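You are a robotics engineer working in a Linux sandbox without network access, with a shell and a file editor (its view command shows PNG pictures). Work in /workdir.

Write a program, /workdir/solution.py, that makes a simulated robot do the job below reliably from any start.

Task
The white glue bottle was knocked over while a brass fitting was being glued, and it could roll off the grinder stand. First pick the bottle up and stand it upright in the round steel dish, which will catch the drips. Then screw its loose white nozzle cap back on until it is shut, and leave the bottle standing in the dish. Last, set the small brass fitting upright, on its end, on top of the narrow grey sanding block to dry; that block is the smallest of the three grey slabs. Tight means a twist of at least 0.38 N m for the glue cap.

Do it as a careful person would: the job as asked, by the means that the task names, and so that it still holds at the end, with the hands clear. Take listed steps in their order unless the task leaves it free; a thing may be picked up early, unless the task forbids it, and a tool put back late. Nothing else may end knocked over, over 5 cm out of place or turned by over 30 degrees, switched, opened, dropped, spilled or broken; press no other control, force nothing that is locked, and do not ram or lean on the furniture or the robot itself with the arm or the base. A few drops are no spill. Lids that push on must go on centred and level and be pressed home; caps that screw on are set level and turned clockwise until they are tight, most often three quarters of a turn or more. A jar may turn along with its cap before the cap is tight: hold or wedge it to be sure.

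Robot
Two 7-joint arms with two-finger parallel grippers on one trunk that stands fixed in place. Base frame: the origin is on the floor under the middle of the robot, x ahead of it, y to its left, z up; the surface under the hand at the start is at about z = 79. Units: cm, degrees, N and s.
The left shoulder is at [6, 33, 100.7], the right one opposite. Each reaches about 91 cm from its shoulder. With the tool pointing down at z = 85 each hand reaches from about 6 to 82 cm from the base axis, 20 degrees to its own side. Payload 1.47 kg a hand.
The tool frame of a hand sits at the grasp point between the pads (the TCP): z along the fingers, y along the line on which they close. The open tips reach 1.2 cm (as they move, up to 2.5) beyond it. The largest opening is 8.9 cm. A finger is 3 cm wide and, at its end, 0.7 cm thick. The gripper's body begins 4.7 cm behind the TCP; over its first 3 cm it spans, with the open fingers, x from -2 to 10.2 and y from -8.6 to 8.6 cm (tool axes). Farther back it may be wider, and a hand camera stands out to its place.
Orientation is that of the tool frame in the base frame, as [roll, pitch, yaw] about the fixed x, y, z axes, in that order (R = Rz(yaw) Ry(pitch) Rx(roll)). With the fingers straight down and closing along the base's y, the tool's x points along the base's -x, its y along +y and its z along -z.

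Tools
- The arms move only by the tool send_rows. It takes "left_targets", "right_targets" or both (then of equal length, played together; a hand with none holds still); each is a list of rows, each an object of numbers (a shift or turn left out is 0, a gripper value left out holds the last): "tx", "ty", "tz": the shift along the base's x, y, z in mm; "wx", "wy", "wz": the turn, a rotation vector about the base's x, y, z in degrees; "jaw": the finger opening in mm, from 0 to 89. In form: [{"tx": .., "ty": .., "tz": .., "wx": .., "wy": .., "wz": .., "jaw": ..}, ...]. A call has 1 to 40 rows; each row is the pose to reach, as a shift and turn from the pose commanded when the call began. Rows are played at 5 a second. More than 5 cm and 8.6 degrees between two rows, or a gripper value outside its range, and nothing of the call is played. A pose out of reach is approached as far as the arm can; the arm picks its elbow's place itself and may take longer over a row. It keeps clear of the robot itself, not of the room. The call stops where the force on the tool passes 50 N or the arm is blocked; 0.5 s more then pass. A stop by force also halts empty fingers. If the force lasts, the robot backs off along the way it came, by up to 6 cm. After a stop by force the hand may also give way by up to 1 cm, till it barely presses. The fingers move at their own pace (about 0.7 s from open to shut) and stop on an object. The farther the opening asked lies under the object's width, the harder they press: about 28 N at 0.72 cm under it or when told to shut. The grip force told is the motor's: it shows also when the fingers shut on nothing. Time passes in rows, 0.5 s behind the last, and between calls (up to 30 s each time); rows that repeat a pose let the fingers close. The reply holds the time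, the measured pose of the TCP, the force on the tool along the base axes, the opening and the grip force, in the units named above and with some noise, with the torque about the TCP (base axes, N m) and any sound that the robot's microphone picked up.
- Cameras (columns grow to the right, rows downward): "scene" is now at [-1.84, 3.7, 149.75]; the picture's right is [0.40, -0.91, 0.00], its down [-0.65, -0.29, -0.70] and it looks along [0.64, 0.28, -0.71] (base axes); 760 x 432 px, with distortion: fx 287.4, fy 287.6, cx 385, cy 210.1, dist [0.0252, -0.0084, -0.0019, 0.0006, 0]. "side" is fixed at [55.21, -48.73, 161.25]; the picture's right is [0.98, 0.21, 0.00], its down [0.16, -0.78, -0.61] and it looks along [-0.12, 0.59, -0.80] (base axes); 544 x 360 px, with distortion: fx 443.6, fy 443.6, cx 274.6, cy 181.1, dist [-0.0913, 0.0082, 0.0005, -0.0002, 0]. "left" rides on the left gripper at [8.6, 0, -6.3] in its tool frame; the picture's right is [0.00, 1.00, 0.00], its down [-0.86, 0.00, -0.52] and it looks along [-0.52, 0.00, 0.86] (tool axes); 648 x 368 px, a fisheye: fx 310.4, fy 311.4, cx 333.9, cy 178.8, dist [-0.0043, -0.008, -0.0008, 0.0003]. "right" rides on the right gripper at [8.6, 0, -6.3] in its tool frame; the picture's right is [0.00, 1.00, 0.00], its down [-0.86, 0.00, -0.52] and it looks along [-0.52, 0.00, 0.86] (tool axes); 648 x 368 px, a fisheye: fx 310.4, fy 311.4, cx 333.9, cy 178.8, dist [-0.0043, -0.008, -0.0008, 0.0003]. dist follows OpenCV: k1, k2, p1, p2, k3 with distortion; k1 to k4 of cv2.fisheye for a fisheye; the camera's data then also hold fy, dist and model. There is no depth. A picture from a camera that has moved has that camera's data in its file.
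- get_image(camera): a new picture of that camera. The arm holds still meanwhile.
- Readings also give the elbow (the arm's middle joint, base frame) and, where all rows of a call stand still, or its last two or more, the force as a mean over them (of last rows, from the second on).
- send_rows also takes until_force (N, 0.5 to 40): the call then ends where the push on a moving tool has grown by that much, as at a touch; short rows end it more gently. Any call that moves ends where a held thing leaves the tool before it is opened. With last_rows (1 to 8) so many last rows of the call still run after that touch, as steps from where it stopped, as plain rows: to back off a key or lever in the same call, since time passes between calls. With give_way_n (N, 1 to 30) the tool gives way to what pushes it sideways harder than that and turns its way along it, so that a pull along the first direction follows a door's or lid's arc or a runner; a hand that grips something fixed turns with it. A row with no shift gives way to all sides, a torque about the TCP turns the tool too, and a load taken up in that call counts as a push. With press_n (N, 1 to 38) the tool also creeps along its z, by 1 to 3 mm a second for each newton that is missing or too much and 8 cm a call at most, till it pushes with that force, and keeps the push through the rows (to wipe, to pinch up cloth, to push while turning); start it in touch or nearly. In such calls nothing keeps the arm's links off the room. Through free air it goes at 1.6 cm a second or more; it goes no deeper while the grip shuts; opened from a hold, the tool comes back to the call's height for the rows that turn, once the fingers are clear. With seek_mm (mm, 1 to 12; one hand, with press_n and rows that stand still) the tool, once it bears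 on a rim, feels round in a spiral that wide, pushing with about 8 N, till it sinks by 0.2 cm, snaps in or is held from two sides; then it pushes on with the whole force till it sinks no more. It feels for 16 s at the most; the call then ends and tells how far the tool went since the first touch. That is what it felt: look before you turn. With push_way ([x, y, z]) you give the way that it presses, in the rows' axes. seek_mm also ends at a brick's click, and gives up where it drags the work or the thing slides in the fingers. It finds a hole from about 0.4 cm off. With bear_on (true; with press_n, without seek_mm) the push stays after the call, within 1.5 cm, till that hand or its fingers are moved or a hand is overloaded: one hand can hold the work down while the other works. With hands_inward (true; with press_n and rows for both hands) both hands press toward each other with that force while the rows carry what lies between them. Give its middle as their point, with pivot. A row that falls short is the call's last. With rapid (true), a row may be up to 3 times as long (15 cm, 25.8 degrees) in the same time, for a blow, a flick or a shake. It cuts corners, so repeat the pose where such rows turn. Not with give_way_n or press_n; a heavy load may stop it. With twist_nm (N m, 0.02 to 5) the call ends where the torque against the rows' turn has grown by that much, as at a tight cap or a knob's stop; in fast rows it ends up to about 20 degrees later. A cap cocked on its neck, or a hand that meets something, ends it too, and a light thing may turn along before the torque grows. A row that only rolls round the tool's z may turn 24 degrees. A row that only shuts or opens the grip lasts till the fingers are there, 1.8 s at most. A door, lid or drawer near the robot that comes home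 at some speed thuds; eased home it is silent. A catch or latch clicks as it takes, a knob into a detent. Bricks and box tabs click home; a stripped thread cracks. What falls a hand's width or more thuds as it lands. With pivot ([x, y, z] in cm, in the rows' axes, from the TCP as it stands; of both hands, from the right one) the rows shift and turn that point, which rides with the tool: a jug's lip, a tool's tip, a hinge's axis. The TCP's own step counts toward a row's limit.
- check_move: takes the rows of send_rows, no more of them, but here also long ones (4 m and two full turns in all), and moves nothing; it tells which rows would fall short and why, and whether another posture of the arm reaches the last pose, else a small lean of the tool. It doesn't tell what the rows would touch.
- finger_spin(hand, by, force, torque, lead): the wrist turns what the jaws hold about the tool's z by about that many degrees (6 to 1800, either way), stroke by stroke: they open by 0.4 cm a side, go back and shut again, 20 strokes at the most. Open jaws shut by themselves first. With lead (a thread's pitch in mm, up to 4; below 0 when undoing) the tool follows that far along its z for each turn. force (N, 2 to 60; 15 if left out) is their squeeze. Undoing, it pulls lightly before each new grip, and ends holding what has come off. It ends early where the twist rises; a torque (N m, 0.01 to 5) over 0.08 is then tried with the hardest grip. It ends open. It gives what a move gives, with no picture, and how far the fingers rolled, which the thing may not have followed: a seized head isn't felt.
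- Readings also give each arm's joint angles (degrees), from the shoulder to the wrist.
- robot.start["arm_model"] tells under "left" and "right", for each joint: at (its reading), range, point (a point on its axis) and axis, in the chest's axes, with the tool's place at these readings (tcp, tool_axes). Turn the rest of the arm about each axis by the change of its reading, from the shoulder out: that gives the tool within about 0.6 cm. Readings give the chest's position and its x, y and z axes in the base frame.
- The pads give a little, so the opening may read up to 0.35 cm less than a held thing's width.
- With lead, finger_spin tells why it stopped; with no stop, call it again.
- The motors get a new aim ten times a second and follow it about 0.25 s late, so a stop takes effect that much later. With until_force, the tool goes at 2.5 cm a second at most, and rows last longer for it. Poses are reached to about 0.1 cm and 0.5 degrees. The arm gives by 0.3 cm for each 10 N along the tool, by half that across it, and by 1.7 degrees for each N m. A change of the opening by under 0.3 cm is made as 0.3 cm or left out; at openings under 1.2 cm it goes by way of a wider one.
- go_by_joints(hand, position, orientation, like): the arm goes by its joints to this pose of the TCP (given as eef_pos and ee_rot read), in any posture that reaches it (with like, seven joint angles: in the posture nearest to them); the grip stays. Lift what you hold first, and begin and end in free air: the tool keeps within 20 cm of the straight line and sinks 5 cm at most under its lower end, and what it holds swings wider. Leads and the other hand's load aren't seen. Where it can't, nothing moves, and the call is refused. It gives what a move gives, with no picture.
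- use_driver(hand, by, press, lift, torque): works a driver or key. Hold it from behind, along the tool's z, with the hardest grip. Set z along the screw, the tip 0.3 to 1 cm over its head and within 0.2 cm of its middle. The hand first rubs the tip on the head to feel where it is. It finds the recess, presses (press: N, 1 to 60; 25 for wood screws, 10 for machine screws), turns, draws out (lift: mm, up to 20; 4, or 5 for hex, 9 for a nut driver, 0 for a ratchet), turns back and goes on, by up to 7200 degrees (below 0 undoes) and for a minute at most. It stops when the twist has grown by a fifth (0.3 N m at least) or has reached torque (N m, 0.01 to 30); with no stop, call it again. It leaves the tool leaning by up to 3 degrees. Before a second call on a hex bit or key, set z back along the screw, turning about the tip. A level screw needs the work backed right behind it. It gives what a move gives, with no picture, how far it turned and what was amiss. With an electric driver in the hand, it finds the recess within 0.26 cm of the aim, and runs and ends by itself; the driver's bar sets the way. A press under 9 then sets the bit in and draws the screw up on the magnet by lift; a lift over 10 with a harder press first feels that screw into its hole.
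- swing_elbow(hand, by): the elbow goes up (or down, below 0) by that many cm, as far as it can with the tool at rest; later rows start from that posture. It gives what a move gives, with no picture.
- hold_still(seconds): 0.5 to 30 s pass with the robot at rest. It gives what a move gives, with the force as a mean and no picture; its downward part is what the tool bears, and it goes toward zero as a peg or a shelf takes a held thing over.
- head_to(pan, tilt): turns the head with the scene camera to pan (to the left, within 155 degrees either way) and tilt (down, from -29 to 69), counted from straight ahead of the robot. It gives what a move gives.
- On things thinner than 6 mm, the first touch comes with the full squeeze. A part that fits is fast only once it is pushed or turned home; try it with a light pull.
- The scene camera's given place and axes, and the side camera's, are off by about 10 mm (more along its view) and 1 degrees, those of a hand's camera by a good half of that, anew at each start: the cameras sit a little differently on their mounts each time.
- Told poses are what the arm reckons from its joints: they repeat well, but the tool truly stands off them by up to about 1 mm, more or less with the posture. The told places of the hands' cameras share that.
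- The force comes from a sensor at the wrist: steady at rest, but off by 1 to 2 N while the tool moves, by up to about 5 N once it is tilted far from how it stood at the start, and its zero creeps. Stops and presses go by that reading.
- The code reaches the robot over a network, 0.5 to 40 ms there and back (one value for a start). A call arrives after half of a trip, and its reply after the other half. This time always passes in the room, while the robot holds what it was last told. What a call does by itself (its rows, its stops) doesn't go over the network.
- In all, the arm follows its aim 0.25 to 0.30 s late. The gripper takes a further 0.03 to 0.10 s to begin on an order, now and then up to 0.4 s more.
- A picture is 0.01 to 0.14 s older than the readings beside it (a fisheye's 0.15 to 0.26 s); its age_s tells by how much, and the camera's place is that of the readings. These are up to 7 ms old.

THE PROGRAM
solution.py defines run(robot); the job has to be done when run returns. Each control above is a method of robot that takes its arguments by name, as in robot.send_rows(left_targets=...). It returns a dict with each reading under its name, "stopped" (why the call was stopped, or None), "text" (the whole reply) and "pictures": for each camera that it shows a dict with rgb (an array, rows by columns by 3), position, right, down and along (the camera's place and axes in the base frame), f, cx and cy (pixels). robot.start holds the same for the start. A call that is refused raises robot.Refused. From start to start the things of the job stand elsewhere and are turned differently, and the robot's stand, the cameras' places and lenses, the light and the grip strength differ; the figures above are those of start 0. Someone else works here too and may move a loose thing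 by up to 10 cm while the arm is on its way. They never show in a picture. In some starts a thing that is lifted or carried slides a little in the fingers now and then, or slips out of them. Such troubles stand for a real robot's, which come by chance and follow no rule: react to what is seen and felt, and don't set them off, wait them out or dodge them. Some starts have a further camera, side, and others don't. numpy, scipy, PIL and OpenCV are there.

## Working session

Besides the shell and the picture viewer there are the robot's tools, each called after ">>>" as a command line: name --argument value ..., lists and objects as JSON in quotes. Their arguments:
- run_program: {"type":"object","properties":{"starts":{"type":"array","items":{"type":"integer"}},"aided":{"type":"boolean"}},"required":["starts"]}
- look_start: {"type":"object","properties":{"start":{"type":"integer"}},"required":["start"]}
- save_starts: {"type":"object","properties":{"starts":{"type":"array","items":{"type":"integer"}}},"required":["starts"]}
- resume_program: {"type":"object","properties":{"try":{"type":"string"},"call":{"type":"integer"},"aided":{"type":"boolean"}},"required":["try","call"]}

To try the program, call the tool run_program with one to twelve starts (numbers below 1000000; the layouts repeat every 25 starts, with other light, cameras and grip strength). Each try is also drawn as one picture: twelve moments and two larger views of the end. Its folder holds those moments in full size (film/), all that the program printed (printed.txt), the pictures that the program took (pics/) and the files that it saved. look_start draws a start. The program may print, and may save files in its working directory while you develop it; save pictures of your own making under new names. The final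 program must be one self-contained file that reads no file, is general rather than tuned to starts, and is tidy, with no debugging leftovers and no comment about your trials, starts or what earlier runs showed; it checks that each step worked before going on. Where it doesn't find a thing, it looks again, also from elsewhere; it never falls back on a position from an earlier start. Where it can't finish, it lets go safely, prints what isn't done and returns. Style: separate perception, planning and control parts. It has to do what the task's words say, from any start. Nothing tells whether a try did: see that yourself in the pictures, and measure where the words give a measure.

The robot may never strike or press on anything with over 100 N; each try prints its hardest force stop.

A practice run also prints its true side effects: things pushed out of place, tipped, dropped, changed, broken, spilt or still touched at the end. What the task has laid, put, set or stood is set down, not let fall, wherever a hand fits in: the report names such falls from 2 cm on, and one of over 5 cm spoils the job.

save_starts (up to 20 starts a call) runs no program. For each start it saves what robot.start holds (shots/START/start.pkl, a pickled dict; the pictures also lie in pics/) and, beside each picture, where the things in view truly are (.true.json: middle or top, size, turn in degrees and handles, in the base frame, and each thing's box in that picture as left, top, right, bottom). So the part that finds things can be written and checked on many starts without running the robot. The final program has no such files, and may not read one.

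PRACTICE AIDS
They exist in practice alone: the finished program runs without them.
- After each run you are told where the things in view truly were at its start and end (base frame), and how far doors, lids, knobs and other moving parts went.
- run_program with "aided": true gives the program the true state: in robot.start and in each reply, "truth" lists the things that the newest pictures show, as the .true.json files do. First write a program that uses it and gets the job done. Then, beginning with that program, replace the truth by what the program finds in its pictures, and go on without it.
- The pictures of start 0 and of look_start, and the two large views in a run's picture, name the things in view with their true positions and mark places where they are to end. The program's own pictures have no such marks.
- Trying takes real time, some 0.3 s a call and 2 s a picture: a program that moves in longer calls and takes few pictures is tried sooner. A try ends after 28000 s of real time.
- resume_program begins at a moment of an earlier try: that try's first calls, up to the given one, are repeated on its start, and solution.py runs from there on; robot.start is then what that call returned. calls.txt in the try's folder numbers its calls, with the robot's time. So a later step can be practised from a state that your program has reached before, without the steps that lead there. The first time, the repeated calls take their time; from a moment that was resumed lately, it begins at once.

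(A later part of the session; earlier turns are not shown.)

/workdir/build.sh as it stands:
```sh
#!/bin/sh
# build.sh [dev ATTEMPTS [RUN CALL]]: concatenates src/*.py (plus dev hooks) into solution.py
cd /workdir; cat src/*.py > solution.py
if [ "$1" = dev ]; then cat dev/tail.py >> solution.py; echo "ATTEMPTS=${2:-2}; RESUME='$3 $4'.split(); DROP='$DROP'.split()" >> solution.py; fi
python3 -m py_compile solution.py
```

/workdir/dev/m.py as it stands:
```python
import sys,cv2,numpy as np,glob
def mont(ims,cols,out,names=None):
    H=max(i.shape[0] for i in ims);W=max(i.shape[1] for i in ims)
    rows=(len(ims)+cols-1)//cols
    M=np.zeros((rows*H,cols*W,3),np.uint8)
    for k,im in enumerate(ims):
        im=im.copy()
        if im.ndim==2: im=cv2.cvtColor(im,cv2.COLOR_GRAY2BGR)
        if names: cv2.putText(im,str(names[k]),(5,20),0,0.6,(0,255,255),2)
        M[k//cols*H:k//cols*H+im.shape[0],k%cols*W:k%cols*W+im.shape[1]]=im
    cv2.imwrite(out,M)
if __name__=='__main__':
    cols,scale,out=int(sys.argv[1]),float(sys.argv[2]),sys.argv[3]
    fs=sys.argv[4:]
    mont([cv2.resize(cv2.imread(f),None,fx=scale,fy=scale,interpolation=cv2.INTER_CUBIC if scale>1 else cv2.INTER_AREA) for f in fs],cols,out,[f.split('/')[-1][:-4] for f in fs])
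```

View /workdir/dev/o.png

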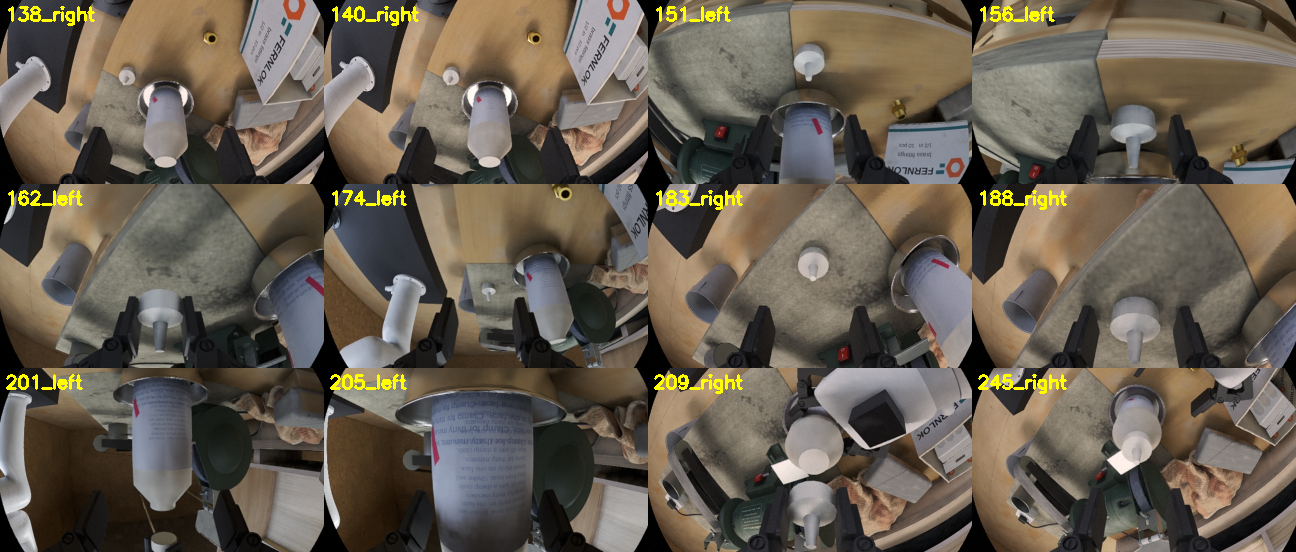

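```bash
cd /workdir && ./build.sh dev 3 053_start679821 279 && md5sum solution.py
```

```text
0ac029ac91092f97671fe86c04c4c3e7  solution.py
```

>>> resume_program --try "053_start679821" --call 279 --aided true

```text
start 679821: the program ran to its end; ended at 512 s after 63 calls; force stops 0; side effects: none; picture: runs/058_start679821/film.png
truly, at the start (base frame, cm): wood glue bottle middle [39.3, 10.1, 82.6], turned -90.0 degrees; steel parts dish middle [49.7, -11.9, 81.1], turned 97.0 degrees; brass fitting middle [50.0, 6.0, 80.6], turned -90.0 degrees; grey sanding block middle [73.2, 1.6, 84.0], turned -145.0 degrees; eye shield middle [62.0, -18.4, 106.1], turned to 0.0 degrees (shut 100.0, open 0.0); tool rest middle [53.6, -18.5, 88.0], slid to 0.0 (shut 0.0, open 2.2); tool rest clamp knob middle [52.7, -22.1, 87.1], turned to 180.0 degrees (shut 0.0, open 180.0); fittings box middle [60.2, 16.6, 89.0], turned -57.0 degrees; glue cap middle [40.0, -10.0, 81.1], turned -90.0 degrees; grinding wheel middle [64.2, -18.7, 89.7], turned to 0.0 degrees (shut 0.0, open 360.0); grinder switch middle [55.7, -29.5, 82.1], turned to -14.0 degrees (shut -14.0, open 14.0); concrete paver middle [57.4, 33.7, 81.5], turned -57.0 degrees; belt roller middle [37.9, -40.3, 87.9], turned to 0.0 degrees (shut 0.0, open 360.0); clear fittings pack middle [66.1, 16.1, 86.8], turned -57.0 degrees; grey lapping stone middle [63.5, 37.7, 85.5], turned -31.0 degrees; orange rag middle [77.4, -10.2, 83.1], its own corners [[68.6, -5.3, 79.5], [67.3, -14.6, 79.2], [88.5, -18.3, 80.3], [87.2, 2.5, 81.0]], 49% lying open
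truly, at the end (base frame, cm): wood glue bottle middle [49.4, -11.9, 88.7], turned 129.0 degrees; steel parts dish middle [49.7, -11.9, 81.1], turned 97.0 degrees; brass fitting middle [73.1, 1.6, 87.6], turned 146.0 degrees; grey sanding block middle [73.2, 1.6, 84.0], turned -145.0 degrees; belt roller middle [37.9, -40.3, 87.9], turned to 0.0 degrees (shut 0.0, open 360.0); glue cap middle [49.4, -11.9, 99.2], turned -3.0 degrees; tool rest clamp knob middle [52.7, -22.1, 87.1], turned to 180.0 degrees (shut 0.0, open 180.0); quench pot middle [42.0, -60.0, 83.5], turned -90.0 degrees; tool rest middle [53.6, -18.5, 88.0], slid to 0.0 (shut 0.0, open 2.2); eye shield middle [62.0, -18.4, 106.1], turned to 0.0 degrees (shut 100.0, open 0.0); rusty steel wedge middle [51.5, 64.0, 90.7], turned -12.0 degrees
truly, parts that move: eye shield turns from 100 (shut) to 0 (open) degrees: 0 at the start, 0 to 0 on the way, 0 at the end; tool rest slides from 0 (shut) to 22 (open) mm: 0 at the start, 0 to 0 on the way, 0 at the end; tool rest clamp knob turns from 0 (shut) to 180 (open) degrees: 180 at the start, 180 to 180 on the way, 180 at the end; grinding wheel turns from 0 (shut) to 360 (open) degrees: 0 at the start, 0 to 0 on the way, 0 at the end; grinder switch turns from -14 (shut) to 14 (open) degrees: -14 at the start, -14 to -14 on the way, -14 at the end; belt roller turns from 0 (shut) to 360 (open) degrees: 0 at the start, 0 to 0 on the way, 0 at the end
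done: stand the brass fitting on the block
```

```bash
cd /workdir && cut -c1-170 runs/058_start679821/log.txt; ./build.sh && md5sum solution.py && cp -r src dev/src_v10 && awk 'length>120' solution.py | wc -l; python3 -m pyflakes solution.py 2>&1 | head -3; python3 dev/m.py 4 0.5 dev/o.png $(ls runs/058_start679821/pics/*.png | tail -8)
```

```text
396s c279 STEP stand_fitting
396s c279 carries 0s brass fitting  0.0 0 []
396s c279 carries 0s brass fitting grasp_choices 0.0 0 []
396s c279 carries 15s brass fitting rough_grasp_choices 0.0 122 [59.6 -4.9 81.6] yaw-8 lean-0
427s c288 travel left [59.6 -4.9 90.6] yaw-8 lean-0 10s True [  30   41    7   69   -5   70 -151] off 1
428s c290 find brass fitting left True [0.68, 0.68] err [-0.07  0.02  0.1 ] tilt 90.0/90 true [59.6, -4.9, 80.2]
435s c294 still brass fitting True [0.52, 0.52] err [-0.07  0.02  0.1 ] tilt 90.0/90 true [59.6, -4.9, 80.2]
444s c300 travel left [44.   4.  85.7] yaw60 lean-0 7s True [ 30  10   7 124  -1  46 -82] off 1
445s c302 grip brass fitting [0.43, 0.41, 0.4] [-0.01 -1.77  1.34] [0.01 1.   0.01] 3.67 27.9 err [ 0.12 -0.07  0.08] tilt 90.3/90 true [44.0, 4.0, 84.2]
454s c305 stop stopped in ro the force on the tool change [('left', [43.84, 4.12, 81.66], [0.5, -0.4, -0.1])]
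459s c308 travel left [38.   0.5 93.6] yaw30 lean-0 2s True [  32   -1   13  124    0   57 -105] off 1
460s c310 find brass fitting left True [0.68, 0.68] err [-0.05 -0.06  0.1 ] tilt 90.0/90 true [43.8, 4.1, 80.2]
460s c310 AFTER move_on_table brass fitting err [-0.05 -0.06  0.1 ] tilt 90.0/90 true [43.8, 4.1, 80.2]
460s c310 carries 2s brass fitting  0.0 3 [42.7  4.2 81.9] yaw169 lean-48
469s c314 travel left [42.7  4.2 90.9] yaw169 lean-48 10s True [-37 -34  71 152 -63 -10  98] off 5
470s c316 find brass fitting left True [0.63, 0.63] err [0.01 0.03 0.1 ] tilt 90.0/90 true [43.8, 4.1, 80.2]
477s c320 still brass fitting True [0.71, 0.71] err [0.01 0.03 0.1 ] tilt 90.0/90 true [43.8, 4.1, 80.2]
493s c329 travel left [71.5  0.9 92.2] yaw24 lean42 20s True [ 33  41   1  77 -50  49 -92] off 1
494s c331 grip brass fitting [1.06, 1.03, 1.03] [ 0.36 -0.06  3.18] [-0.64  0.01 -0.77] 2.76 28.4 err [ 0.18  0.13 -0.04] tilt 2.1/1 true [73.0, 1.5, 91.2]
494s c331 find sanding block left True [0.81, 0.81] err [ 0.06  0.16 -0.44] tilt 0.0/0 true [73.2, 1.6, 84.0]
502s c334 stop stopped in ro the force on the tool change [('left', [71.68, 1.13, 88.85], [0.6, 0.0, 0.1])]
507s c338 find brass fitting left True [0.64, 0.63] err [ 0.49  0.26 -0.4 ] tilt 0.0/0 true [73.1, 1.6, 87.6]
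507s c338 done: stand the brass fitting on the block
512s c342 end, real 186
962452dca196e0e32d3fbb88135f9308  solution.py
0
python3.13: No module named pyflakes
```

View /workdir/dev/o.png

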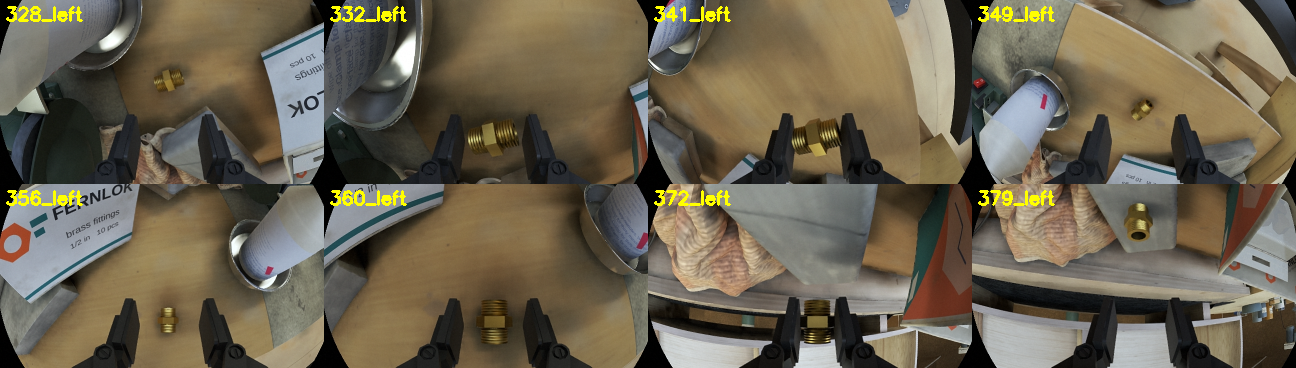

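>>> run_program --starts '[271828,182845,904523,536021]'

```text
start 271828: the program ran to its end; ended at 355 s after 222 calls; force stops 0; side effects: none; picture: runs/059_start271828/film.png
truly, at the start (base frame, cm): wood glue bottle middle [34.3, 15.1, 82.6], turned -90.0 degrees; steel parts dish middle [46.8, -6.0, 81.1], turned -14.0 degrees; brass fitting middle [45.0, 11.0, 80.6], turned -90.0 degrees; grey sanding block middle [68.2, 6.6, 84.0], turned -145.0 degrees; eye shield middle [57.0, -13.4, 106.1], turned to 0.0 degrees (shut 100.0, open 0.0); tool rest middle [48.6, -13.5, 88.0], slid to 0.0 (shut 0.0, open 2.2); tool rest clamp knob middle [47.7, -17.1, 87.1], turned to 180.0 degrees (shut 0.0, open 180.0); glue cap middle [35.0, -5.0, 81.1], turned -90.0 degrees; grinding wheel middle [59.2, -13.7, 89.7], turned to 0.0 degrees (shut 0.0, open 360.0); fittings box middle [55.2, 21.6, 89.0], turned -57.0 degrees; grinder switch middle [50.7, -24.5, 82.1], turned to -14.0 degrees (shut -14.0, open 14.0); belt roller middle [32.9, -35.3, 87.9], turned to 0.0 degrees (shut 0.0, open 360.0); clear fittings pack middle [61.1, 21.1, 86.8], turned -57.0 degrees; concrete paver middle [52.4, 38.7, 81.5], turned -57.0 degrees; orange rag middle [72.4, -5.2, 83.1], its own corners [[63.6, -0.3, 79.5], [62.3, -9.6, 79.2], [83.5, -13.3, 80.3], [82.2, 7.5, 81.0]], 49% lying open; wide pine packer middle [68.2, 6.8, 80.5], turned -145.0 degrees
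truly, at the end (base frame, cm): wood glue bottle middle [47.0, -5.3, 88.7], turned 153.0 degrees; steel parts dish middle [46.8, -6.0, 81.1], turned -14.0 degrees; brass fitting middle [68.1, 6.3, 87.6], turned -79.0 degrees; grey sanding block middle [68.2, 6.6, 84.0], turned -145.0 degrees; belt roller middle [32.9, -35.3, 87.9], turned to 0.0 degrees (shut 0.0, open 360.0); quench pot middle [37.0, -55.0, 83.5], turned -90.0 degrees; tool rest clamp knob middle [47.7, -17.1, 87.1], turned to 180.0 degrees (shut 0.0, open 180.0); eye shield middle [57.0, -13.4, 106.1], turned to 0.0 degrees (shut 100.0, open 0.0); glue cap middle [47.0, -5.3, 99.2], turned 70.0 degrees; tool rest middle [48.6, -13.5, 88.0], slid to 0.0 (shut 0.0, open 2.2); concrete paver middle [52.4, 38.7, 81.5], turned -57.0 degrees; grinder switch middle [50.7, -24.5, 82.1], turned to -14.0 degrees (shut -14.0, open 14.0); fittings box middle [55.2, 21.6, 89.0], turned -57.0 degrees; grey lapping stone middle [58.5, 42.7, 85.5], turned -31.0 degrees
truly, parts that move: eye shield turns from 100 (shut) to 0 (open) degrees: 0 at the start, 0 to 0 on the way, 0 at the end; tool rest slides from 0 (shut) to 22 (open) mm: 0 at the start, 0 to 0 on the way, 0 at the end; tool rest clamp knob turns from 0 (shut) to 180 (open) degrees: 180 at the start, 180 to 180 on the way, 180 at the end; grinding wheel turns from 0 (shut) to 360 (open) degrees: 0 at the start, 0 to 0 on the way, 0 at the end; grinder switch turns from -14 (shut) to 14 (open) degrees: -14 at the start, -14 to -14 on the way, -14 at the end; belt roller turns from 0 (shut) to 360 (open) degrees: 0 at the start, 0 to 0 on the way, 0 at the end
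done: stand the glue bottle in the dish
cap tightened to 0.52 N m
done: screw the cap on
done: stand the brass fitting on the block

start 182845: the program ran to its end; ended at 336 s after 212 calls; force stops 0; side effects: none; picture: runs/059_start182845/film.png
truly, at the start (base frame, cm): wood glue bottle middle [44.3, 10.1, 82.6], turned -90.0 degrees; steel parts dish middle [57.1, -9.4, 81.1], turned -84.0 degrees; brass fitting middle [55.0, 6.0, 80.6], turned -90.0 degrees; grey sanding block middle [78.2, 1.6, 84.0], turned -145.0 degrees; glue cap middle [45.0, -10.0, 81.1], turned -90.0 degrees; tool rest middle [58.6, -18.5, 88.0], slid to 0.0 (shut 0.0, open 2.2); eye shield middle [67.0, -18.4, 106.1], turned to 0.0 degrees (shut 100.0, open 0.0); tool rest clamp knob middle [57.7, -22.1, 87.1], turned to 180.0 degrees (shut 0.0, open 180.0); fittings box middle [65.2, 16.6, 89.0], turned -57.0 degrees; belt roller middle [42.9, -40.3, 87.9], turned to 0.0 degrees (shut 0.0, open 360.0); concrete paver middle [62.4, 33.7, 81.5], turned -57.0 degrees; grinding wheel middle [69.2, -18.7, 89.7], turned to 0.0 degrees (shut 0.0, open 360.0); clear fittings pack middle [71.1, 16.1, 86.8], turned -57.0 degrees; grey lapping stone middle [68.5, 37.7, 85.5], turned -31.0 degrees; grinder switch middle [60.7, -29.5, 82.1], turned to -14.0 degrees (shut -14.0, open 14.0)
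truly, at the end (base frame, cm): wood glue bottle middle [57.4, -9.4, 88.7], turned 154.0 degrees; steel parts dish middle [57.1, -9.4, 81.1], turned -84.0 degrees; brass fitting middle [74.8, -0.4, 87.6], turned -127.0 degrees; grey sanding block middle [78.2, 1.6, 84.0], turned -145.0 degrees; belt roller middle [42.9, -40.3, 87.9], turned to 0.0 degrees (shut 0.0, open 360.0); quench pot middle [47.0, -60.0, 83.5], turned -90.0 degrees
truly, parts that move: tool rest slides from 0 (shut) to 22 (open) mm: 0 at the start, 0 to 0 on the way, 0 at the end; eye shield turns from 100 (shut) to 0 (open) degrees: 0 at the start, 0 to 0 on the way, 0 at the end; tool rest clamp knob turns from 0 (shut) to 180 (open) degrees: 180 at the start, 180 to 180 on the way, 180 at the end; belt roller turns from 0 (shut) to 360 (open) degrees: 0 at the start, 0 to 0 on the way, 0 at the end; grinding wheel turns from 0 (shut) to 360 (open) degrees: 0 at the start, 0 to 0 on the way, 0 at the end; grinder switch turns from -14 (shut) to 14 (open) degrees: -14 at the start, -14 to -14 on the way, -14 at the end
done: stand the glue bottle in the dish
cap tightened to 0.51 N m
done: screw the cap on
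done: stand the brass fitting on the block

start 904523: the program ran to its end; ended at 358 s after 224 calls; force stops 0; side effects: none; picture: runs/059_start904523/film.png
truly, at the start (base frame, cm): wood glue bottle middle [44.3, 15.1, 82.6], turned -90.0 degrees; steel parts dish middle [56.2, -2.7, 81.1], turned 93.0 degrees; brass fitting middle [55.0, 11.0, 80.6], turned -90.0 degrees; grey sanding block middle [78.2, 6.6, 84.0], turned -145.0 degrees; eye shield middle [67.0, -13.4, 106.1], turned to 0.0 degrees (shut 100.0, open 0.0); tool rest middle [58.6, -13.5, 88.0], slid to 0.0 (shut 0.0, open 2.2); tool rest clamp knob middle [57.7, -17.1, 87.1], turned to 180.0 degrees (shut 0.0, open 180.0); fittings box middle [65.2, 21.6, 89.0], turned -57.0 degrees; glue cap middle [45.0, -5.0, 81.1], turned -90.0 degrees; belt roller middle [42.9, -35.3, 87.9], turned to 0.0 degrees (shut 0.0, open 360.0); grinding wheel middle [69.2, -13.7, 89.7], turned to 0.0 degrees (shut 0.0, open 360.0); concrete paver middle [62.4, 38.7, 81.5], turned -57.0 degrees; clear fittings pack middle [71.1, 21.1, 86.8], turned -57.0 degrees; grinder switch middle [60.7, -24.5, 82.1], turned to -14.0 degrees (shut -14.0, open 14.0); grey lapping stone middle [68.5, 42.7, 85.5], turned -31.0 degrees
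truly, at the end (base frame, cm): wood glue bottle middle [56.0, -3.2, 88.7], turned 140.0 degrees; steel parts dish middle [56.2, -2.7, 81.1], turned 93.0 degrees; brass fitting middle [77.6, 6.4, 87.6], turned -102.0 degrees; grey sanding block middle [78.2, 6.6, 84.0], turned -145.0 degrees; belt roller middle [42.9, -35.3, 87.9], turned to 0.0 degrees (shut 0.0, open 360.0); quench pot middle [47.0, -55.0, 83.5], turned -90.0 degrees
truly, parts that move: eye shield turns from 100 (shut) to 0 (open) degrees: 0 at the start, 0 to 0 on the way, 0 at the end; tool rest slides from 0 (shut) to 22 (open) mm: 0 at the start, 0 to 0 on the way, 0 at the end; tool rest clamp knob turns from 0 (shut) to 180 (open) degrees: 180 at the start, 180 to 180 on the way, 180 at the end; belt roller turns from 0 (shut) to 360 (open) degrees: 0 at the start, 0 to 0 on the way, 0 at the end; grinding wheel turns from 0 (shut) to 360 (open) degrees: 0 at the start, 0 to 0 on the way, 0 at the end; grinder switch turns from -14 (shut) to 14 (open) degrees: -14 at the start, -14 to -14 on the way, -14 at the end
done: stand the glue bottle in the dish
cap tightened to 0.53 N m
done: screw the cap on
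done: stand the brass fitting on the block

start 536021: the program ran to its end; ended at 343 s after 217 calls; force stops 0; side effects: none; picture: runs/059_start536021/film.png
truly, at the start (base frame, cm): wood glue bottle middle [39.3, 10.1, 82.6], turned -90.0 degrees; steel parts dish middle [49.7, -11.9, 81.1], turned 97.0 degrees; brass fitting middle [50.0, 6.0, 80.6], turned -90.0 degrees; grey sanding block middle [73.2, 1.6, 84.0], turned -145.0 degrees; eye shield middle [62.0, -18.4, 106.1], turned to 0.0 degrees (shut 100.0, open 0.0); tool rest middle [53.6, -18.5, 88.0], slid to 0.0 (shut 0.0, open 2.2); tool rest clamp knob middle [52.7, -22.1, 87.1], turned to 180.0 degrees (shut 0.0, open 180.0); fittings box middle [60.2, 16.6, 89.0], turned -57.0 degrees; glue cap middle [40.0, -10.0, 81.1], turned -90.0 degrees; belt roller middle [37.9, -40.3, 87.9], turned to 0.0 degrees (shut 0.0, open 360.0); grinding wheel middle [64.2, -18.7, 89.7], turned to 0.0 degrees (shut 0.0, open 360.0); clear fittings pack middle [66.1, 16.1, 86.8], turned -57.0 degrees; concrete paver middle [57.4, 33.7, 81.5], turned -57.0 degrees; grinder switch middle [55.7, -29.5, 82.1], turned to -14.0 degrees (shut -14.0, open 14.0); grey lapping stone middle [63.5, 37.7, 85.5], turned -31.0 degrees
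truly, at the end (base frame, cm): wood glue bottle middle [49.1, -11.8, 88.7], turned 129.0 degrees; steel parts dish middle [49.7, -11.9, 81.1], turned 97.0 degrees; brass fitting middle [73.0, 1.6, 87.6], turned -118.0 degrees; grey sanding block middle [73.2, 1.6, 84.0], turned -145.0 degrees; belt roller middle [37.9, -40.3, 87.9], turned to 0.0 degrees (shut 0.0, open 360.0); glue cap middle [49.1, -11.8, 99.2], turned -167.0 degrees; tool rest clamp knob middle [52.7, -22.1, 87.1], turned to 180.0 degrees (shut 0.0, open 180.0); quench pot middle [42.0, -60.0, 83.5], turned -90.0 degrees; tool rest middle [53.6, -18.5, 88.0], slid to -0.0 (shut 0.0, open 2.2); eye shield middle [62.0, -18.4, 106.1], turned to 0.0 degrees (shut 100.0, open 0.0); rusty steel wedge middle [51.5, 64.0, 90.7], turned -12.0 degrees
truly, parts that move: eye shield turns from 100 (shut) to 0 (open) degrees: 0 at the start, 0 to 0 on the way, 0 at the end; tool rest slides from 0 (shut) to 22 (open) mm: 0 at the start, 0 to 0 on the way, -0 at the end; tool rest clamp knob turns from 0 (shut) to 180 (open) degrees: 180 at the start, 180 to 180 on the way, 180 at the end; belt roller turns from 0 (shut) to 360 (open) degrees: 0 at the start, 0 to 0 on the way, 0 at the end; grinding wheel turns from 0 (shut) to 360 (open) degrees: 0 at the start, 0 to 0 on the way, 0 at the end; grinder switch turns from -14 (shut) to 14 (open) degrees: -14 at the start, -14 to -14 on the way, -14 at the end
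done: stand the glue bottle in the dish
cap tightened to 0.54 N m
done: screw the cap on
done: stand the brass fitting on the block
```

>>> run_program --starts '[602874,713527,466249,775719]'

```text
start 602874: the program ran to its end; ended at 344 s after 222 calls; force stops 0; side effects: none; picture: runs/060_start602874/film.png
truly, at the start (base frame, cm): wood glue bottle middle [39.3, 15.1, 82.6], turned -90.0 degrees; steel parts dish middle [55.0, 0.7, 81.1], turned -178.0 degrees; brass fitting middle [50.0, 11.0, 80.6], turned -90.0 degrees; grey sanding block middle [73.2, 6.6, 84.0], turned -145.0 degrees; eye shield middle [62.0, -13.4, 106.1], turned to 0.0 degrees (shut 100.0, open 0.0); tool rest middle [53.6, -13.5, 88.0], slid to 0.0 (shut 0.0, open 2.2); tool rest clamp knob middle [52.7, -17.1, 87.1], turned to 180.0 degrees (shut 0.0, open 180.0); fittings box middle [60.2, 21.6, 89.0], turned -57.0 degrees; glue cap middle [40.0, -5.0, 81.1], turned -90.0 degrees; belt roller middle [37.9, -35.3, 87.9], turned to 0.0 degrees (shut 0.0, open 360.0); grinding wheel middle [64.2, -13.7, 89.7], turned to 0.0 degrees (shut 0.0, open 360.0); clear fittings pack middle [66.1, 21.1, 86.8], turned -57.0 degrees; concrete paver middle [57.4, 38.7, 81.5], turned -57.0 degrees; grinder switch middle [55.7, -24.5, 82.1], turned to -14.0 degrees (shut -14.0, open 14.0); grey lapping stone middle [63.5, 42.7, 85.5], turned -31.0 degrees
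truly, at the end (base frame, cm): wood glue bottle middle [55.2, 0.7, 88.7], turned 165.0 degrees; steel parts dish middle [55.0, 0.7, 81.1], turned -178.0 degrees; brass fitting middle [72.9, 6.3, 87.6], turned -42.0 degrees; grey sanding block middle [73.2, 6.6, 84.0], turned -145.0 degrees; belt roller middle [37.9, -35.3, 87.9], turned to 0.0 degrees (shut 0.0, open 360.0); quench pot middle [42.0, -55.0, 83.5], turned -90.0 degrees; tool rest clamp knob middle [52.7, -17.1, 87.1], turned to 180.0 degrees (shut 0.0, open 180.0)
truly, parts that move: eye shield turns from 100 (shut) to 0 (open) degrees: 0 at the start, 0 to 0 on the way, 0 at the end; tool rest slides from 0 (shut) to 22 (open) mm: 0 at the start, 0 to 0 on the way, 0 at the end; tool rest clamp knob turns from 0 (shut) to 180 (open) degrees: 180 at the start, 180 to 180 on the way, 180 at the end; belt roller turns from 0 (shut) to 360 (open) degrees: 0 at the start, 0 to 0 on the way, 0 at the end; grinding wheel turns from 0 (shut) to 360 (open) degrees: 0 at the start, 0 to 0 on the way, 0 at the end; grinder switch turns from -14 (shut) to 14 (open) degrees: -14 at the start, -14 to -14 on the way, -14 at the end
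done: stand the glue bottle in the dish
cap tightened to 0.51 N m
done: screw the cap on
done: stand the brass fitting on the block

start 713527: the program ran to its end; ended at 353 s after 221 calls; force stops 0; side effects: none; picture: runs/060_start713527/film.png
truly, at the start (base frame, cm): wood glue bottle middle [44.3, 10.1, 82.6], turned -90.0 degrees; steel parts dish middle [60.3, -6.7, 81.1], turned 90.0 degrees; brass fitting middle [55.0, 6.0, 80.6], turned -90.0 degrees; grey sanding block middle [78.2, 1.6, 84.0], turned -145.0 degrees; fittings box middle [65.2, 16.6, 89.0], turned -57.0 degrees; eye shield middle [67.0, -18.4, 106.1], turned to 0.0 degrees (shut 100.0, open 0.0); tool rest middle [58.6, -18.5, 88.0], slid to 0.0 (shut 0.0, open 2.2); glue cap middle [45.0, -10.0, 81.1], turned -90.0 degrees; clear fittings pack middle [71.1, 16.1, 86.8], turned -57.0 degrees; concrete paver middle [62.4, 33.7, 81.5], turned -57.0 degrees; tool rest clamp knob middle [57.7, -22.1, 87.1], turned to 180.0 degrees (shut 0.0, open 180.0); belt roller middle [42.9, -40.3, 87.9], turned to 0.0 degrees (shut 0.0, open 360.0); grey lapping stone middle [68.5, 37.7, 85.5], turned -31.0 degrees; grinding wheel middle [69.2, -18.7, 89.7], turned to 0.0 degrees (shut 0.0, open 360.0); grinder switch middle [60.7, -29.5, 82.1], turned to -14.0 degrees (shut -14.0, open 14.0); wide pine packer middle [78.2, 1.8, 80.5], turned -145.0 degrees
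truly, at the end (base frame, cm): wood glue bottle middle [59.8, -6.8, 88.7], turned 165.0 degrees; steel parts dish middle [60.3, -6.7, 81.1], turned 90.0 degrees; brass fitting middle [78.3, 1.5, 87.6], turned -102.0 degrees; grey sanding block middle [78.2, 1.6, 84.0], turned -145.0 degrees; belt roller middle [42.9, -40.3, 87.9], turned to 0.0 degrees (shut 0.0, open 360.0); quench pot middle [47.0, -60.0, 83.5], turned -90.0 degrees
truly, parts that move: eye shield turns from 100 (shut) to 0 (open) degrees: 0 at the start, 0 to 0 on the way, 0 at the end; tool rest slides from 0 (shut) to 22 (open) mm: 0 at the start, 0 to 0 on the way, 0 at the end; tool rest clamp knob turns from 0 (shut) to 180 (open) degrees: 180 at the start, 180 to 180 on the way, 180 at the end; belt roller turns from 0 (shut) to 360 (open) degrees: 0 at the start, 0 to 0 on the way, 0 at the end; grinding wheel turns from 0 (shut) to 360 (open) degrees: 0 at the start, 0 to 0 on the way, 0 at the end; grinder switch turns from -14 (shut) to 14 (open) degrees: -14 at the start, -14 to -14 on the way, -14 at the end
done: stand the glue bottle in the dish
cap tightened to 0.55 N m
done: screw the cap on
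done: stand the brass fitting on the block

start 466249: the program ran to its end; ended at 352 s after 220 calls; force stops 0; side effects: none; picture: runs/060_start466249/film.png
truly, at the start (base frame, cm): wood glue bottle middle [39.3, 15.1, 82.6], turned -90.0 degrees; steel parts dish middle [55.0, 0.7, 81.1], turned -178.0 degrees; brass fitting middle [50.0, 11.0, 80.6], turned -90.0 degrees; grey sanding block middle [73.2, 6.6, 84.0], turned -145.0 degrees; eye shield middle [62.0, -13.4, 106.1], turned to 0.0 degrees (shut 100.0, open 0.0); tool rest middle [53.6, -13.5, 88.0], slid to 0.0 (shut 0.0, open 2.2); tool rest clamp knob middle [52.7, -17.1, 87.1], turned to 180.0 degrees (shut 0.0, open 180.0); glue cap middle [40.0, -5.0, 81.1], turned -90.0 degrees; belt roller middle [37.9, -35.3, 87.9], turned to 0.0 degrees (shut 0.0, open 360.0); fittings box middle [60.2, 21.6, 89.0], turned -57.0 degrees; grinding wheel middle [64.2, -13.7, 89.7], turned to 0.0 degrees (shut 0.0, open 360.0); grinder switch middle [55.7, -24.5, 82.1], turned to -14.0 degrees (shut -14.0, open 14.0); clear fittings pack middle [66.1, 21.1, 86.8], turned -57.0 degrees; concrete paver middle [57.4, 38.7, 81.5], turned -57.0 degrees
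truly, at the end (base frame, cm): wood glue bottle middle [54.2, 0.6, 88.7], turned -171.0 degrees; steel parts dish middle [55.0, 0.7, 81.1], turned -178.0 degrees; brass fitting middle [72.8, 6.5, 87.6], turned -66.0 degrees; grey sanding block middle [73.2, 6.6, 84.0], turned -145.0 degrees; belt roller middle [37.9, -35.3, 87.9], turned to 0.0 degrees (shut 0.0, open 360.0); quench pot middle [42.0, -55.0, 83.5], turned -90.0 degrees; tool rest clamp knob middle [52.7, -17.1, 87.1], turned to 180.0 degrees (shut 0.0, open 180.0)
truly, parts that move: eye shield turns from 100 (shut) to 0 (open) degrees: 0 at the start, 0 to 0 on the way, 0 at the end; tool rest slides from 0 (shut) to 22 (open) mm: 0 at the start, 0 to 0 on the way, 0 at the end; tool rest clamp knob turns from 0 (shut) to 180 (open) degrees: 180 at the start, 180 to 180 on the way, 180 at the end; belt roller turns from 0 (shut) to 360 (open) degrees: 0 at the start, 0 to 0 on the way, 0 at the end; grinding wheel turns from 0 (shut) to 360 (open) degrees: 0 at the start, 0 to 0 on the way, 0 at the end; grinder switch turns from -14 (shut) to 14 (open) degrees: -14 at the start, -14 to -14 on the way, -14 at the end
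done: stand the glue bottle in the dish
cap tightened to 0.55 N m
done: screw the cap on
done: stand the brass fitting on the block

start 775719: the program ran to its end; ended at 348 s after 218 calls; force stops 0; side effects: none; picture: runs/060_start775719/film.png
truly, at the start (base frame, cm): wood glue bottle middle [39.3, 5.1, 82.6], turned -90.0 degrees; steel parts dish middle [39.5, -28.7, 81.1], turned 72.0 degrees; brass fitting middle [50.0, 1.0, 80.6], turned -90.0 degrees; grey sanding block middle [73.1, -3.4, 84.0], turned -145.0 degrees; fittings box middle [60.2, 11.6, 89.0], turned -57.0 degrees; clear fittings pack middle [66.1, 11.1, 86.8], turned -57.0 degrees; eye shield middle [62.0, -23.4, 106.1], turned to 0.0 degrees (shut 100.0, open 0.0); concrete paver middle [57.4, 28.7, 81.5], turned -57.0 degrees; tool rest middle [53.6, -23.5, 88.0], slid to 0.0 (shut 0.0, open 2.2); tool rest clamp knob middle [52.7, -27.1, 87.1], turned to 180.0 degrees (shut 0.0, open 180.0); glue cap middle [40.0, -15.0, 81.1], turned -90.0 degrees; grey lapping stone middle [63.5, 32.7, 85.5], turned -31.0 degrees; belt roller middle [37.9, -45.3, 87.9], turned to 0.0 degrees (shut 0.0, open 360.0); grinding wheel middle [64.2, -23.7, 89.7], turned to 0.0 degrees (shut 0.0, open 360.0); wide pine packer middle [73.2, -3.2, 80.5], turned -145.0 degrees; grinder switch middle [55.7, -34.5, 82.1], turned to -14.0 degrees (shut -14.0, open 14.0)
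truly, at the end (base frame, cm): wood glue bottle middle [39.3, -28.7, 88.7], turned 68.0 degrees; steel parts dish middle [39.5, -28.7, 81.1], turned 72.0 degrees; brass fitting middle [73.2, -3.4, 87.6], turned -50.0 degrees; grey sanding block middle [73.2, -3.4, 84.0], turned -145.0 degrees; glue cap middle [39.3, -28.7, 99.2], turned -92.0 degrees; belt roller middle [37.9, -45.3, 87.9], turned to 0.0 degrees (shut 0.0, open 360.0); tool rest clamp knob middle [52.7, -27.1, 87.1], turned to 180.0 degrees (shut 0.0, open 180.0); tool rest middle [53.6, -23.5, 88.0], slid to 0.0 (shut 0.0, open 2.2); rusty steel wedge middle [51.5, 59.0, 90.7], turned -12.0 degrees; eye shield middle [62.0, -23.4, 106.1], turned to 0.0 degrees (shut 100.0, open 0.0); grinder switch middle [55.7, -34.5, 82.1], turned to -14.0 degrees (shut -14.0, open 14.0); quench pot middle [42.0, -65.0, 83.5], turned -90.0 degrees
truly, parts that move: eye shield turns from 100 (shut) to 0 (open) degrees: 0 at the start, 0 to 0 on the way, 0 at the end; tool rest slides from 0 (shut) to 22 (open) mm: 0 at the start, 0 to 0 on the way, 0 at the end; tool rest clamp knob turns from 0 (shut) to 180 (open) degrees: 180 at the start, 180 to 180 on the way, 180 at the end; belt roller turns from 0 (shut) to 360 (open) degrees: 0 at the start, 0 to 0 on the way, 0 at the end; grinding wheel turns from 0 (shut) to 360 (open) degrees: 0 at the start, 0 to 0 on the way, 0 at the end; grinder switch turns from -14 (shut) to 14 (open) degrees: -14 at the start, -14 to -14 on the way, -14 at the end
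done: stand the glue bottle in the dish
cap tightened to 0.52 N m
done: screw the cap on
done: stand the brass fitting on the block
```

>>> run_program --starts '[957496,696760,630357,547594]'

```text
start 957496: the program ran to its end; ended at 347 s after 224 calls; force stops 0; side effects: none; picture: runs/061_start957496/film.png
truly, at the start (base frame, cm): wood glue bottle middle [39.3, 10.1, 82.6], turned -90.0 degrees; steel parts dish middle [49.7, -11.9, 81.1], turned 97.0 degrees; brass fitting middle [50.0, 6.0, 80.6], turned -90.0 degrees; grey sanding block middle [73.2, 1.6, 84.0], turned -145.0 degrees; eye shield middle [62.0, -18.4, 106.1], turned to 0.0 degrees (shut 100.0, open 0.0); tool rest middle [53.6, -18.5, 88.0], slid to 0.0 (shut 0.0, open 2.2); tool rest clamp knob middle [52.7, -22.1, 87.1], turned to 180.0 degrees (shut 0.0, open 180.0); belt roller middle [37.9, -40.3, 87.9], turned to 0.0 degrees (shut 0.0, open 360.0); grinding wheel middle [64.2, -18.7, 89.7], turned to 0.0 degrees (shut 0.0, open 360.0); glue cap middle [40.0, -10.0, 81.1], turned -90.0 degrees; grinder switch middle [55.7, -29.5, 82.1], turned to -14.0 degrees (shut -14.0, open 14.0); fittings box middle [60.2, 16.6, 89.0], turned -57.0 degrees; clear fittings pack middle [66.1, 16.1, 86.8], turned -57.0 degrees; concrete paver middle [57.4, 33.7, 81.5], turned -57.0 degrees; grey lapping stone middle [63.5, 37.7, 85.5], turned -31.0 degrees; orange rag middle [77.4, -10.2, 83.1], its own corners [[68.6, -5.3, 79.5], [67.3, -14.6, 79.2], [88.5, -18.3, 80.3], [87.2, 2.5, 81.0]], 49% lying open
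truly, at the end (base frame, cm): wood glue bottle middle [49.8, -11.5, 88.7], turned 117.0 degrees; steel parts dish middle [49.7, -11.9, 81.1], turned 97.0 degrees; brass fitting middle [72.8, 1.4, 87.6], turned -119.0 degrees; grey sanding block middle [73.2, 1.6, 84.0], turned -145.0 degrees; belt roller middle [37.9, -40.3, 87.9], turned to 0.0 degrees (shut 0.0, open 360.0); glue cap middle [49.8, -11.5, 99.2], turned -4.0 degrees; tool rest clamp knob middle [52.7, -22.1, 87.1], turned to 180.0 degrees (shut 0.0, open 180.0); quench pot middle [42.0, -60.0, 83.5], turned -90.0 degrees; tool rest middle [53.6, -18.5, 88.0], slid to 0.0 (shut 0.0, open 2.2); eye shield middle [62.0, -18.4, 106.1], turned to 0.0 degrees (shut 100.0, open 0.0); rusty steel wedge middle [51.5, 64.0, 90.7], turned -12.0 degrees
truly, parts that move: eye shield turns from 100 (shut) to 0 (open) degrees: 0 at the start, 0 to 0 on the way, 0 at the end; tool rest slides from 0 (shut) to 22 (open) mm: 0 at the start, 0 to 0 on the way, 0 at the end; tool rest clamp knob turns from 0 (shut) to 180 (open) degrees: 180 at the start, 180 to 180 on the way, 180 at the end; belt roller turns from 0 (shut) to 360 (open) degrees: 0 at the start, 0 to 0 on the way, 0 at the end; grinding wheel turns from 0 (shut) to 360 (open) degrees: 0 at the start, 0 to 0 on the way, 0 at the end; grinder switch turns from -14 (shut) to 14 (open) degrees: -14 at the start, -14 to -14 on the way, -14 at the end
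done: stand the glue bottle in the dish
cap tightened to 0.52 N m
done: screw the cap on
done: stand the brass fitting on the block

start 696760: the program ran to its end; ended at 329 s after 212 calls; force stops 0; side effects: none; picture: runs/061_start696760/film.png
truly, at the start (base frame, cm): wood glue bottle middle [44.3, 5.1, 82.6], turned -90.0 degrees; steel parts dish middle [56.9, -13.9, 81.1], turned -132.0 degrees; brass fitting middle [55.0, 1.0, 80.6], turned -90.0 degrees; grey sanding block middle [78.1, -3.4, 84.0], turned -145.0 degrees; tool rest middle [58.6, -23.5, 88.0], slid to 0.0 (shut 0.0, open 2.2); glue cap middle [45.0, -15.0, 81.1], turned -90.0 degrees; tool rest clamp knob middle [57.7, -27.1, 87.1], turned to 180.0 degrees (shut 0.0, open 180.0); eye shield middle [67.0, -23.4, 106.1], turned to 0.0 degrees (shut 100.0, open 0.0); grinding wheel middle [69.2, -23.7, 89.7], turned to 0.0 degrees (shut 0.0, open 360.0); fittings box middle [65.2, 11.6, 89.0], turned -57.0 degrees; belt roller middle [42.9, -45.3, 87.9], turned to 0.0 degrees (shut 0.0, open 360.0); grinder switch middle [60.7, -34.5, 82.1], turned to -14.0 degrees (shut -14.0, open 14.0); concrete paver middle [62.4, 28.7, 81.5], turned -57.0 degrees; grey lapping stone middle [68.5, 32.7, 85.5], turned -31.0 degrees; clear fittings pack middle [71.1, 11.1, 86.8], turned -57.0 degrees; rusty steel wedge middle [56.5, 59.0, 90.7], turned -12.0 degrees
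truly, at the end (base frame, cm): wood glue bottle middle [56.9, -14.0, 88.7], turned 141.0 degrees; steel parts dish middle [56.9, -13.9, 81.1], turned -132.0 degrees; brass fitting middle [75.3, -5.2, 87.6], turned -105.0 degrees; grey sanding block middle [78.2, -3.4, 84.0], turned -145.0 degrees; belt roller middle [42.9, -45.3, 87.9], turned to 0.0 degrees (shut 0.0, open 360.0); glue cap middle [56.9, -14.0, 99.2], turned -21.0 degrees; tool rest clamp knob middle [57.7, -27.1, 87.1], turned to 180.0 degrees (shut 0.0, open 180.0)
truly, parts that move: tool rest slides from 0 (shut) to 22 (open) mm: 0 at the start, 0 to 0 on the way, 0 at the end; tool rest clamp knob turns from 0 (shut) to 180 (open) degrees: 180 at the start, 180 to 180 on the way, 180 at the end; eye shield turns from 100 (shut) to 0 (open) degrees: 0 at the start, 0 to 0 on the way, 0 at the end; grinding wheel turns from 0 (shut) to 360 (open) degrees: 0 at the start, 0 to 0 on the way, 0 at the end; belt roller turns from 0 (shut) to 360 (open) degrees: 0 at the start, 0 to 0 on the way, 0 at the end; grinder switch turns from -14 (shut) to 14 (open) degrees: -14 at the start, -14 to -14 on the way, -14 at the end
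done: stand the glue bottle in the dish
cap tightened to 0.57 N m
done: screw the cap on
done: stand the brass fitting on the block

start 630357: the program ran to its end; ended at 340 s after 223 calls; force stops 0; side effects: none; picture: runs/061_start630357/film.png
truly, at the start (base frame, cm): wood glue bottle middle [39.3, 15.1, 82.6], turned -90.0 degrees; steel parts dish middle [52.9, -2.9, 81.1], turned -78.0 degrees; brass fitting middle [50.0, 11.0, 80.6], turned -90.0 degrees; grey sanding block middle [73.1, 6.7, 84.0], turned -145.0 degrees; eye shield middle [62.0, -13.4, 106.1], turned to 0.0 degrees (shut 100.0, open 0.0); tool rest middle [53.6, -13.5, 88.0], slid to 0.0 (shut 0.0, open 2.2); tool rest clamp knob middle [52.7, -17.1, 87.1], turned to 180.0 degrees (shut 0.0, open 180.0); glue cap middle [40.0, -5.0, 81.1], turned -90.0 degrees; grinding wheel middle [64.2, -13.7, 89.7], turned to 0.0 degrees (shut 0.0, open 360.0); belt roller middle [37.9, -35.3, 87.9], turned to 0.0 degrees (shut 0.0, open 360.0); fittings box middle [60.2, 21.6, 89.0], turned -57.0 degrees; grinder switch middle [55.7, -24.5, 82.1], turned to -14.0 degrees (shut -14.0, open 14.0); concrete paver middle [57.4, 38.7, 81.5], turned -57.0 degrees; clear fittings pack middle [66.1, 21.1, 86.8], turned -57.0 degrees; grey lapping stone middle [63.5, 42.7, 85.5], turned -31.0 degrees
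truly, at the end (base frame, cm): wood glue bottle middle [52.8, -2.9, 88.7], turned 141.0 degrees; steel parts dish middle [52.9, -2.9, 81.1], turned -78.0 degrees; brass fitting middle [72.9, 6.5, 87.6], turned -118.0 degrees; grey sanding block middle [73.2, 6.6, 84.0], turned -145.0 degrees; belt roller middle [37.9, -35.3, 87.9], turned to 0.0 degrees (shut 0.0, open 360.0); quench pot middle [42.0, -55.0, 83.5], turned -90.0 degrees; tool rest clamp knob middle [52.7, -17.1, 87.1], turned to 180.0 degrees (shut 0.0, open 180.0)
truly, parts that move: eye shield turns from 100 (shut) to 0 (open) degrees: 0 at the start, 0 to 0 on the way, 0 at the end; tool rest slides from 0 (shut) to 22 (open) mm: 0 at the start, 0 to 0 on the way, 0 at the end; tool rest clamp knob turns from 0 (shut) to 180 (open) degrees: 180 at the start, 180 to 180 on the way, 180 at the end; grinding wheel turns from 0 (shut) to 360 (open) degrees: 0 at the start, 0 to 0 on the way, 0 at the end; belt roller turns from 0 (shut) to 360 (open) degrees: 0 at the start, 0 to 0 on the way, 0 at the end; grinder switch turns from -14 (shut) to 14 (open) degrees: -14 at the start, -14 to -14 on the way, -14 at the end
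done: stand the glue bottle in the dish
cap tightened to 0.56 N m
done: screw the cap on
done: stand the brass fitting on the block

start 547594: the program ran to its end; ended at 308 s after 202 calls; force stops 0; side effects: none; picture: runs/061_start547594/film.png
truly, at the start (base frame, cm): wood glue bottle middle [39.3, 5.1, 82.6], turned -90.0 degrees; steel parts dish middle [39.5, -28.7, 81.1], turned 72.0 degrees; brass fitting middle [50.0, 1.0, 80.6], turned -90.0 degrees; grey sanding block middle [73.1, -3.4, 84.0], turned -145.0 degrees; eye shield middle [62.0, -23.4, 106.1], turned to 0.0 degrees (shut 100.0, open 0.0); fittings box middle [60.2, 11.6, 89.0], turned -57.0 degrees; tool rest middle [53.6, -23.5, 88.0], slid to 0.0 (shut 0.0, open 2.2); tool rest clamp knob middle [52.7, -27.1, 87.1], turned to 180.0 degrees (shut 0.0, open 180.0); clear fittings pack middle [66.1, 11.1, 86.8], turned -57.0 degrees; grinding wheel middle [64.2, -23.7, 89.7], turned to 0.0 degrees (shut 0.0, open 360.0); belt roller middle [37.9, -45.3, 87.9], turned to 0.0 degrees (shut 0.0, open 360.0); concrete paver middle [57.4, 28.7, 81.5], turned -57.0 degrees; glue cap middle [40.0, -15.0, 81.1], turned -90.0 degrees; grinder switch middle [55.7, -34.5, 82.1], turned to -14.0 degrees (shut -14.0, open 14.0); grey lapping stone middle [63.5, 32.7, 85.5], turned -31.0 degrees; wide pine packer middle [73.2, -3.2, 80.5], turned -145.0 degrees
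truly, at the end (base frame, cm): wood glue bottle middle [39.4, -28.7, 88.7], turned 69.0 degrees; steel parts dish middle [39.5, -28.7, 81.1], turned 72.0 degrees; brass fitting middle [73.6, -3.7, 87.6], turned -79.0 degrees; grey sanding block middle [73.2, -3.4, 84.0], turned -145.0 degrees; glue cap middle [39.4, -28.7, 99.2], turned -79.0 degrees; belt roller middle [37.9, -45.3, 87.9], turned to 0.0 degrees (shut 0.0, open 360.0); tool rest clamp knob middle [52.7, -27.1, 87.1], turned to 180.0 degrees (shut 0.0, open 180.0); tool rest middle [53.6, -23.5, 88.0], slid to 0.0 (shut 0.0, open 2.2); rusty steel wedge middle [51.5, 59.0, 90.7], turned -12.0 degrees; eye shield middle [62.0, -23.4, 106.1], turned to 0.0 degrees (shut 100.0, open 0.0); grinder switch middle [55.7, -34.5, 82.1], turned to -14.0 degrees (shut -14.0, open 14.0); quench pot middle [42.0, -65.0, 83.5], turned -90.0 degrees
truly, parts that move: eye shield turns from 100 (shut) to 0 (open) degrees: 0 at the start, 0 to 0 on the way, 0 at the end; tool rest slides from 0 (shut) to 22 (open) mm: 0 at the start, 0 to 0 on the way, 0 at the end; tool rest clamp knob turns from 0 (shut) to 180 (open) degrees: 180 at the start, 180 to 180 on the way, 180 at the end; grinding wheel turns from 0 (shut) to 360 (open) degrees: 0 at the start, 0 to 0 on the way, 0 at the end; belt roller turns from 0 (shut) to 360 (open) degrees: 0 at the start, 0 to 0 on the way, 0 at the end; grinder switch turns from -14 (shut) to 14 (open) degrees: -14 at the start, -14 to -14 on the way, -14 at the end
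done: stand the glue bottle in the dish
cap tightened to 0.53 N m
done: screw the cap on
done: stand the brass fitting on the block
```

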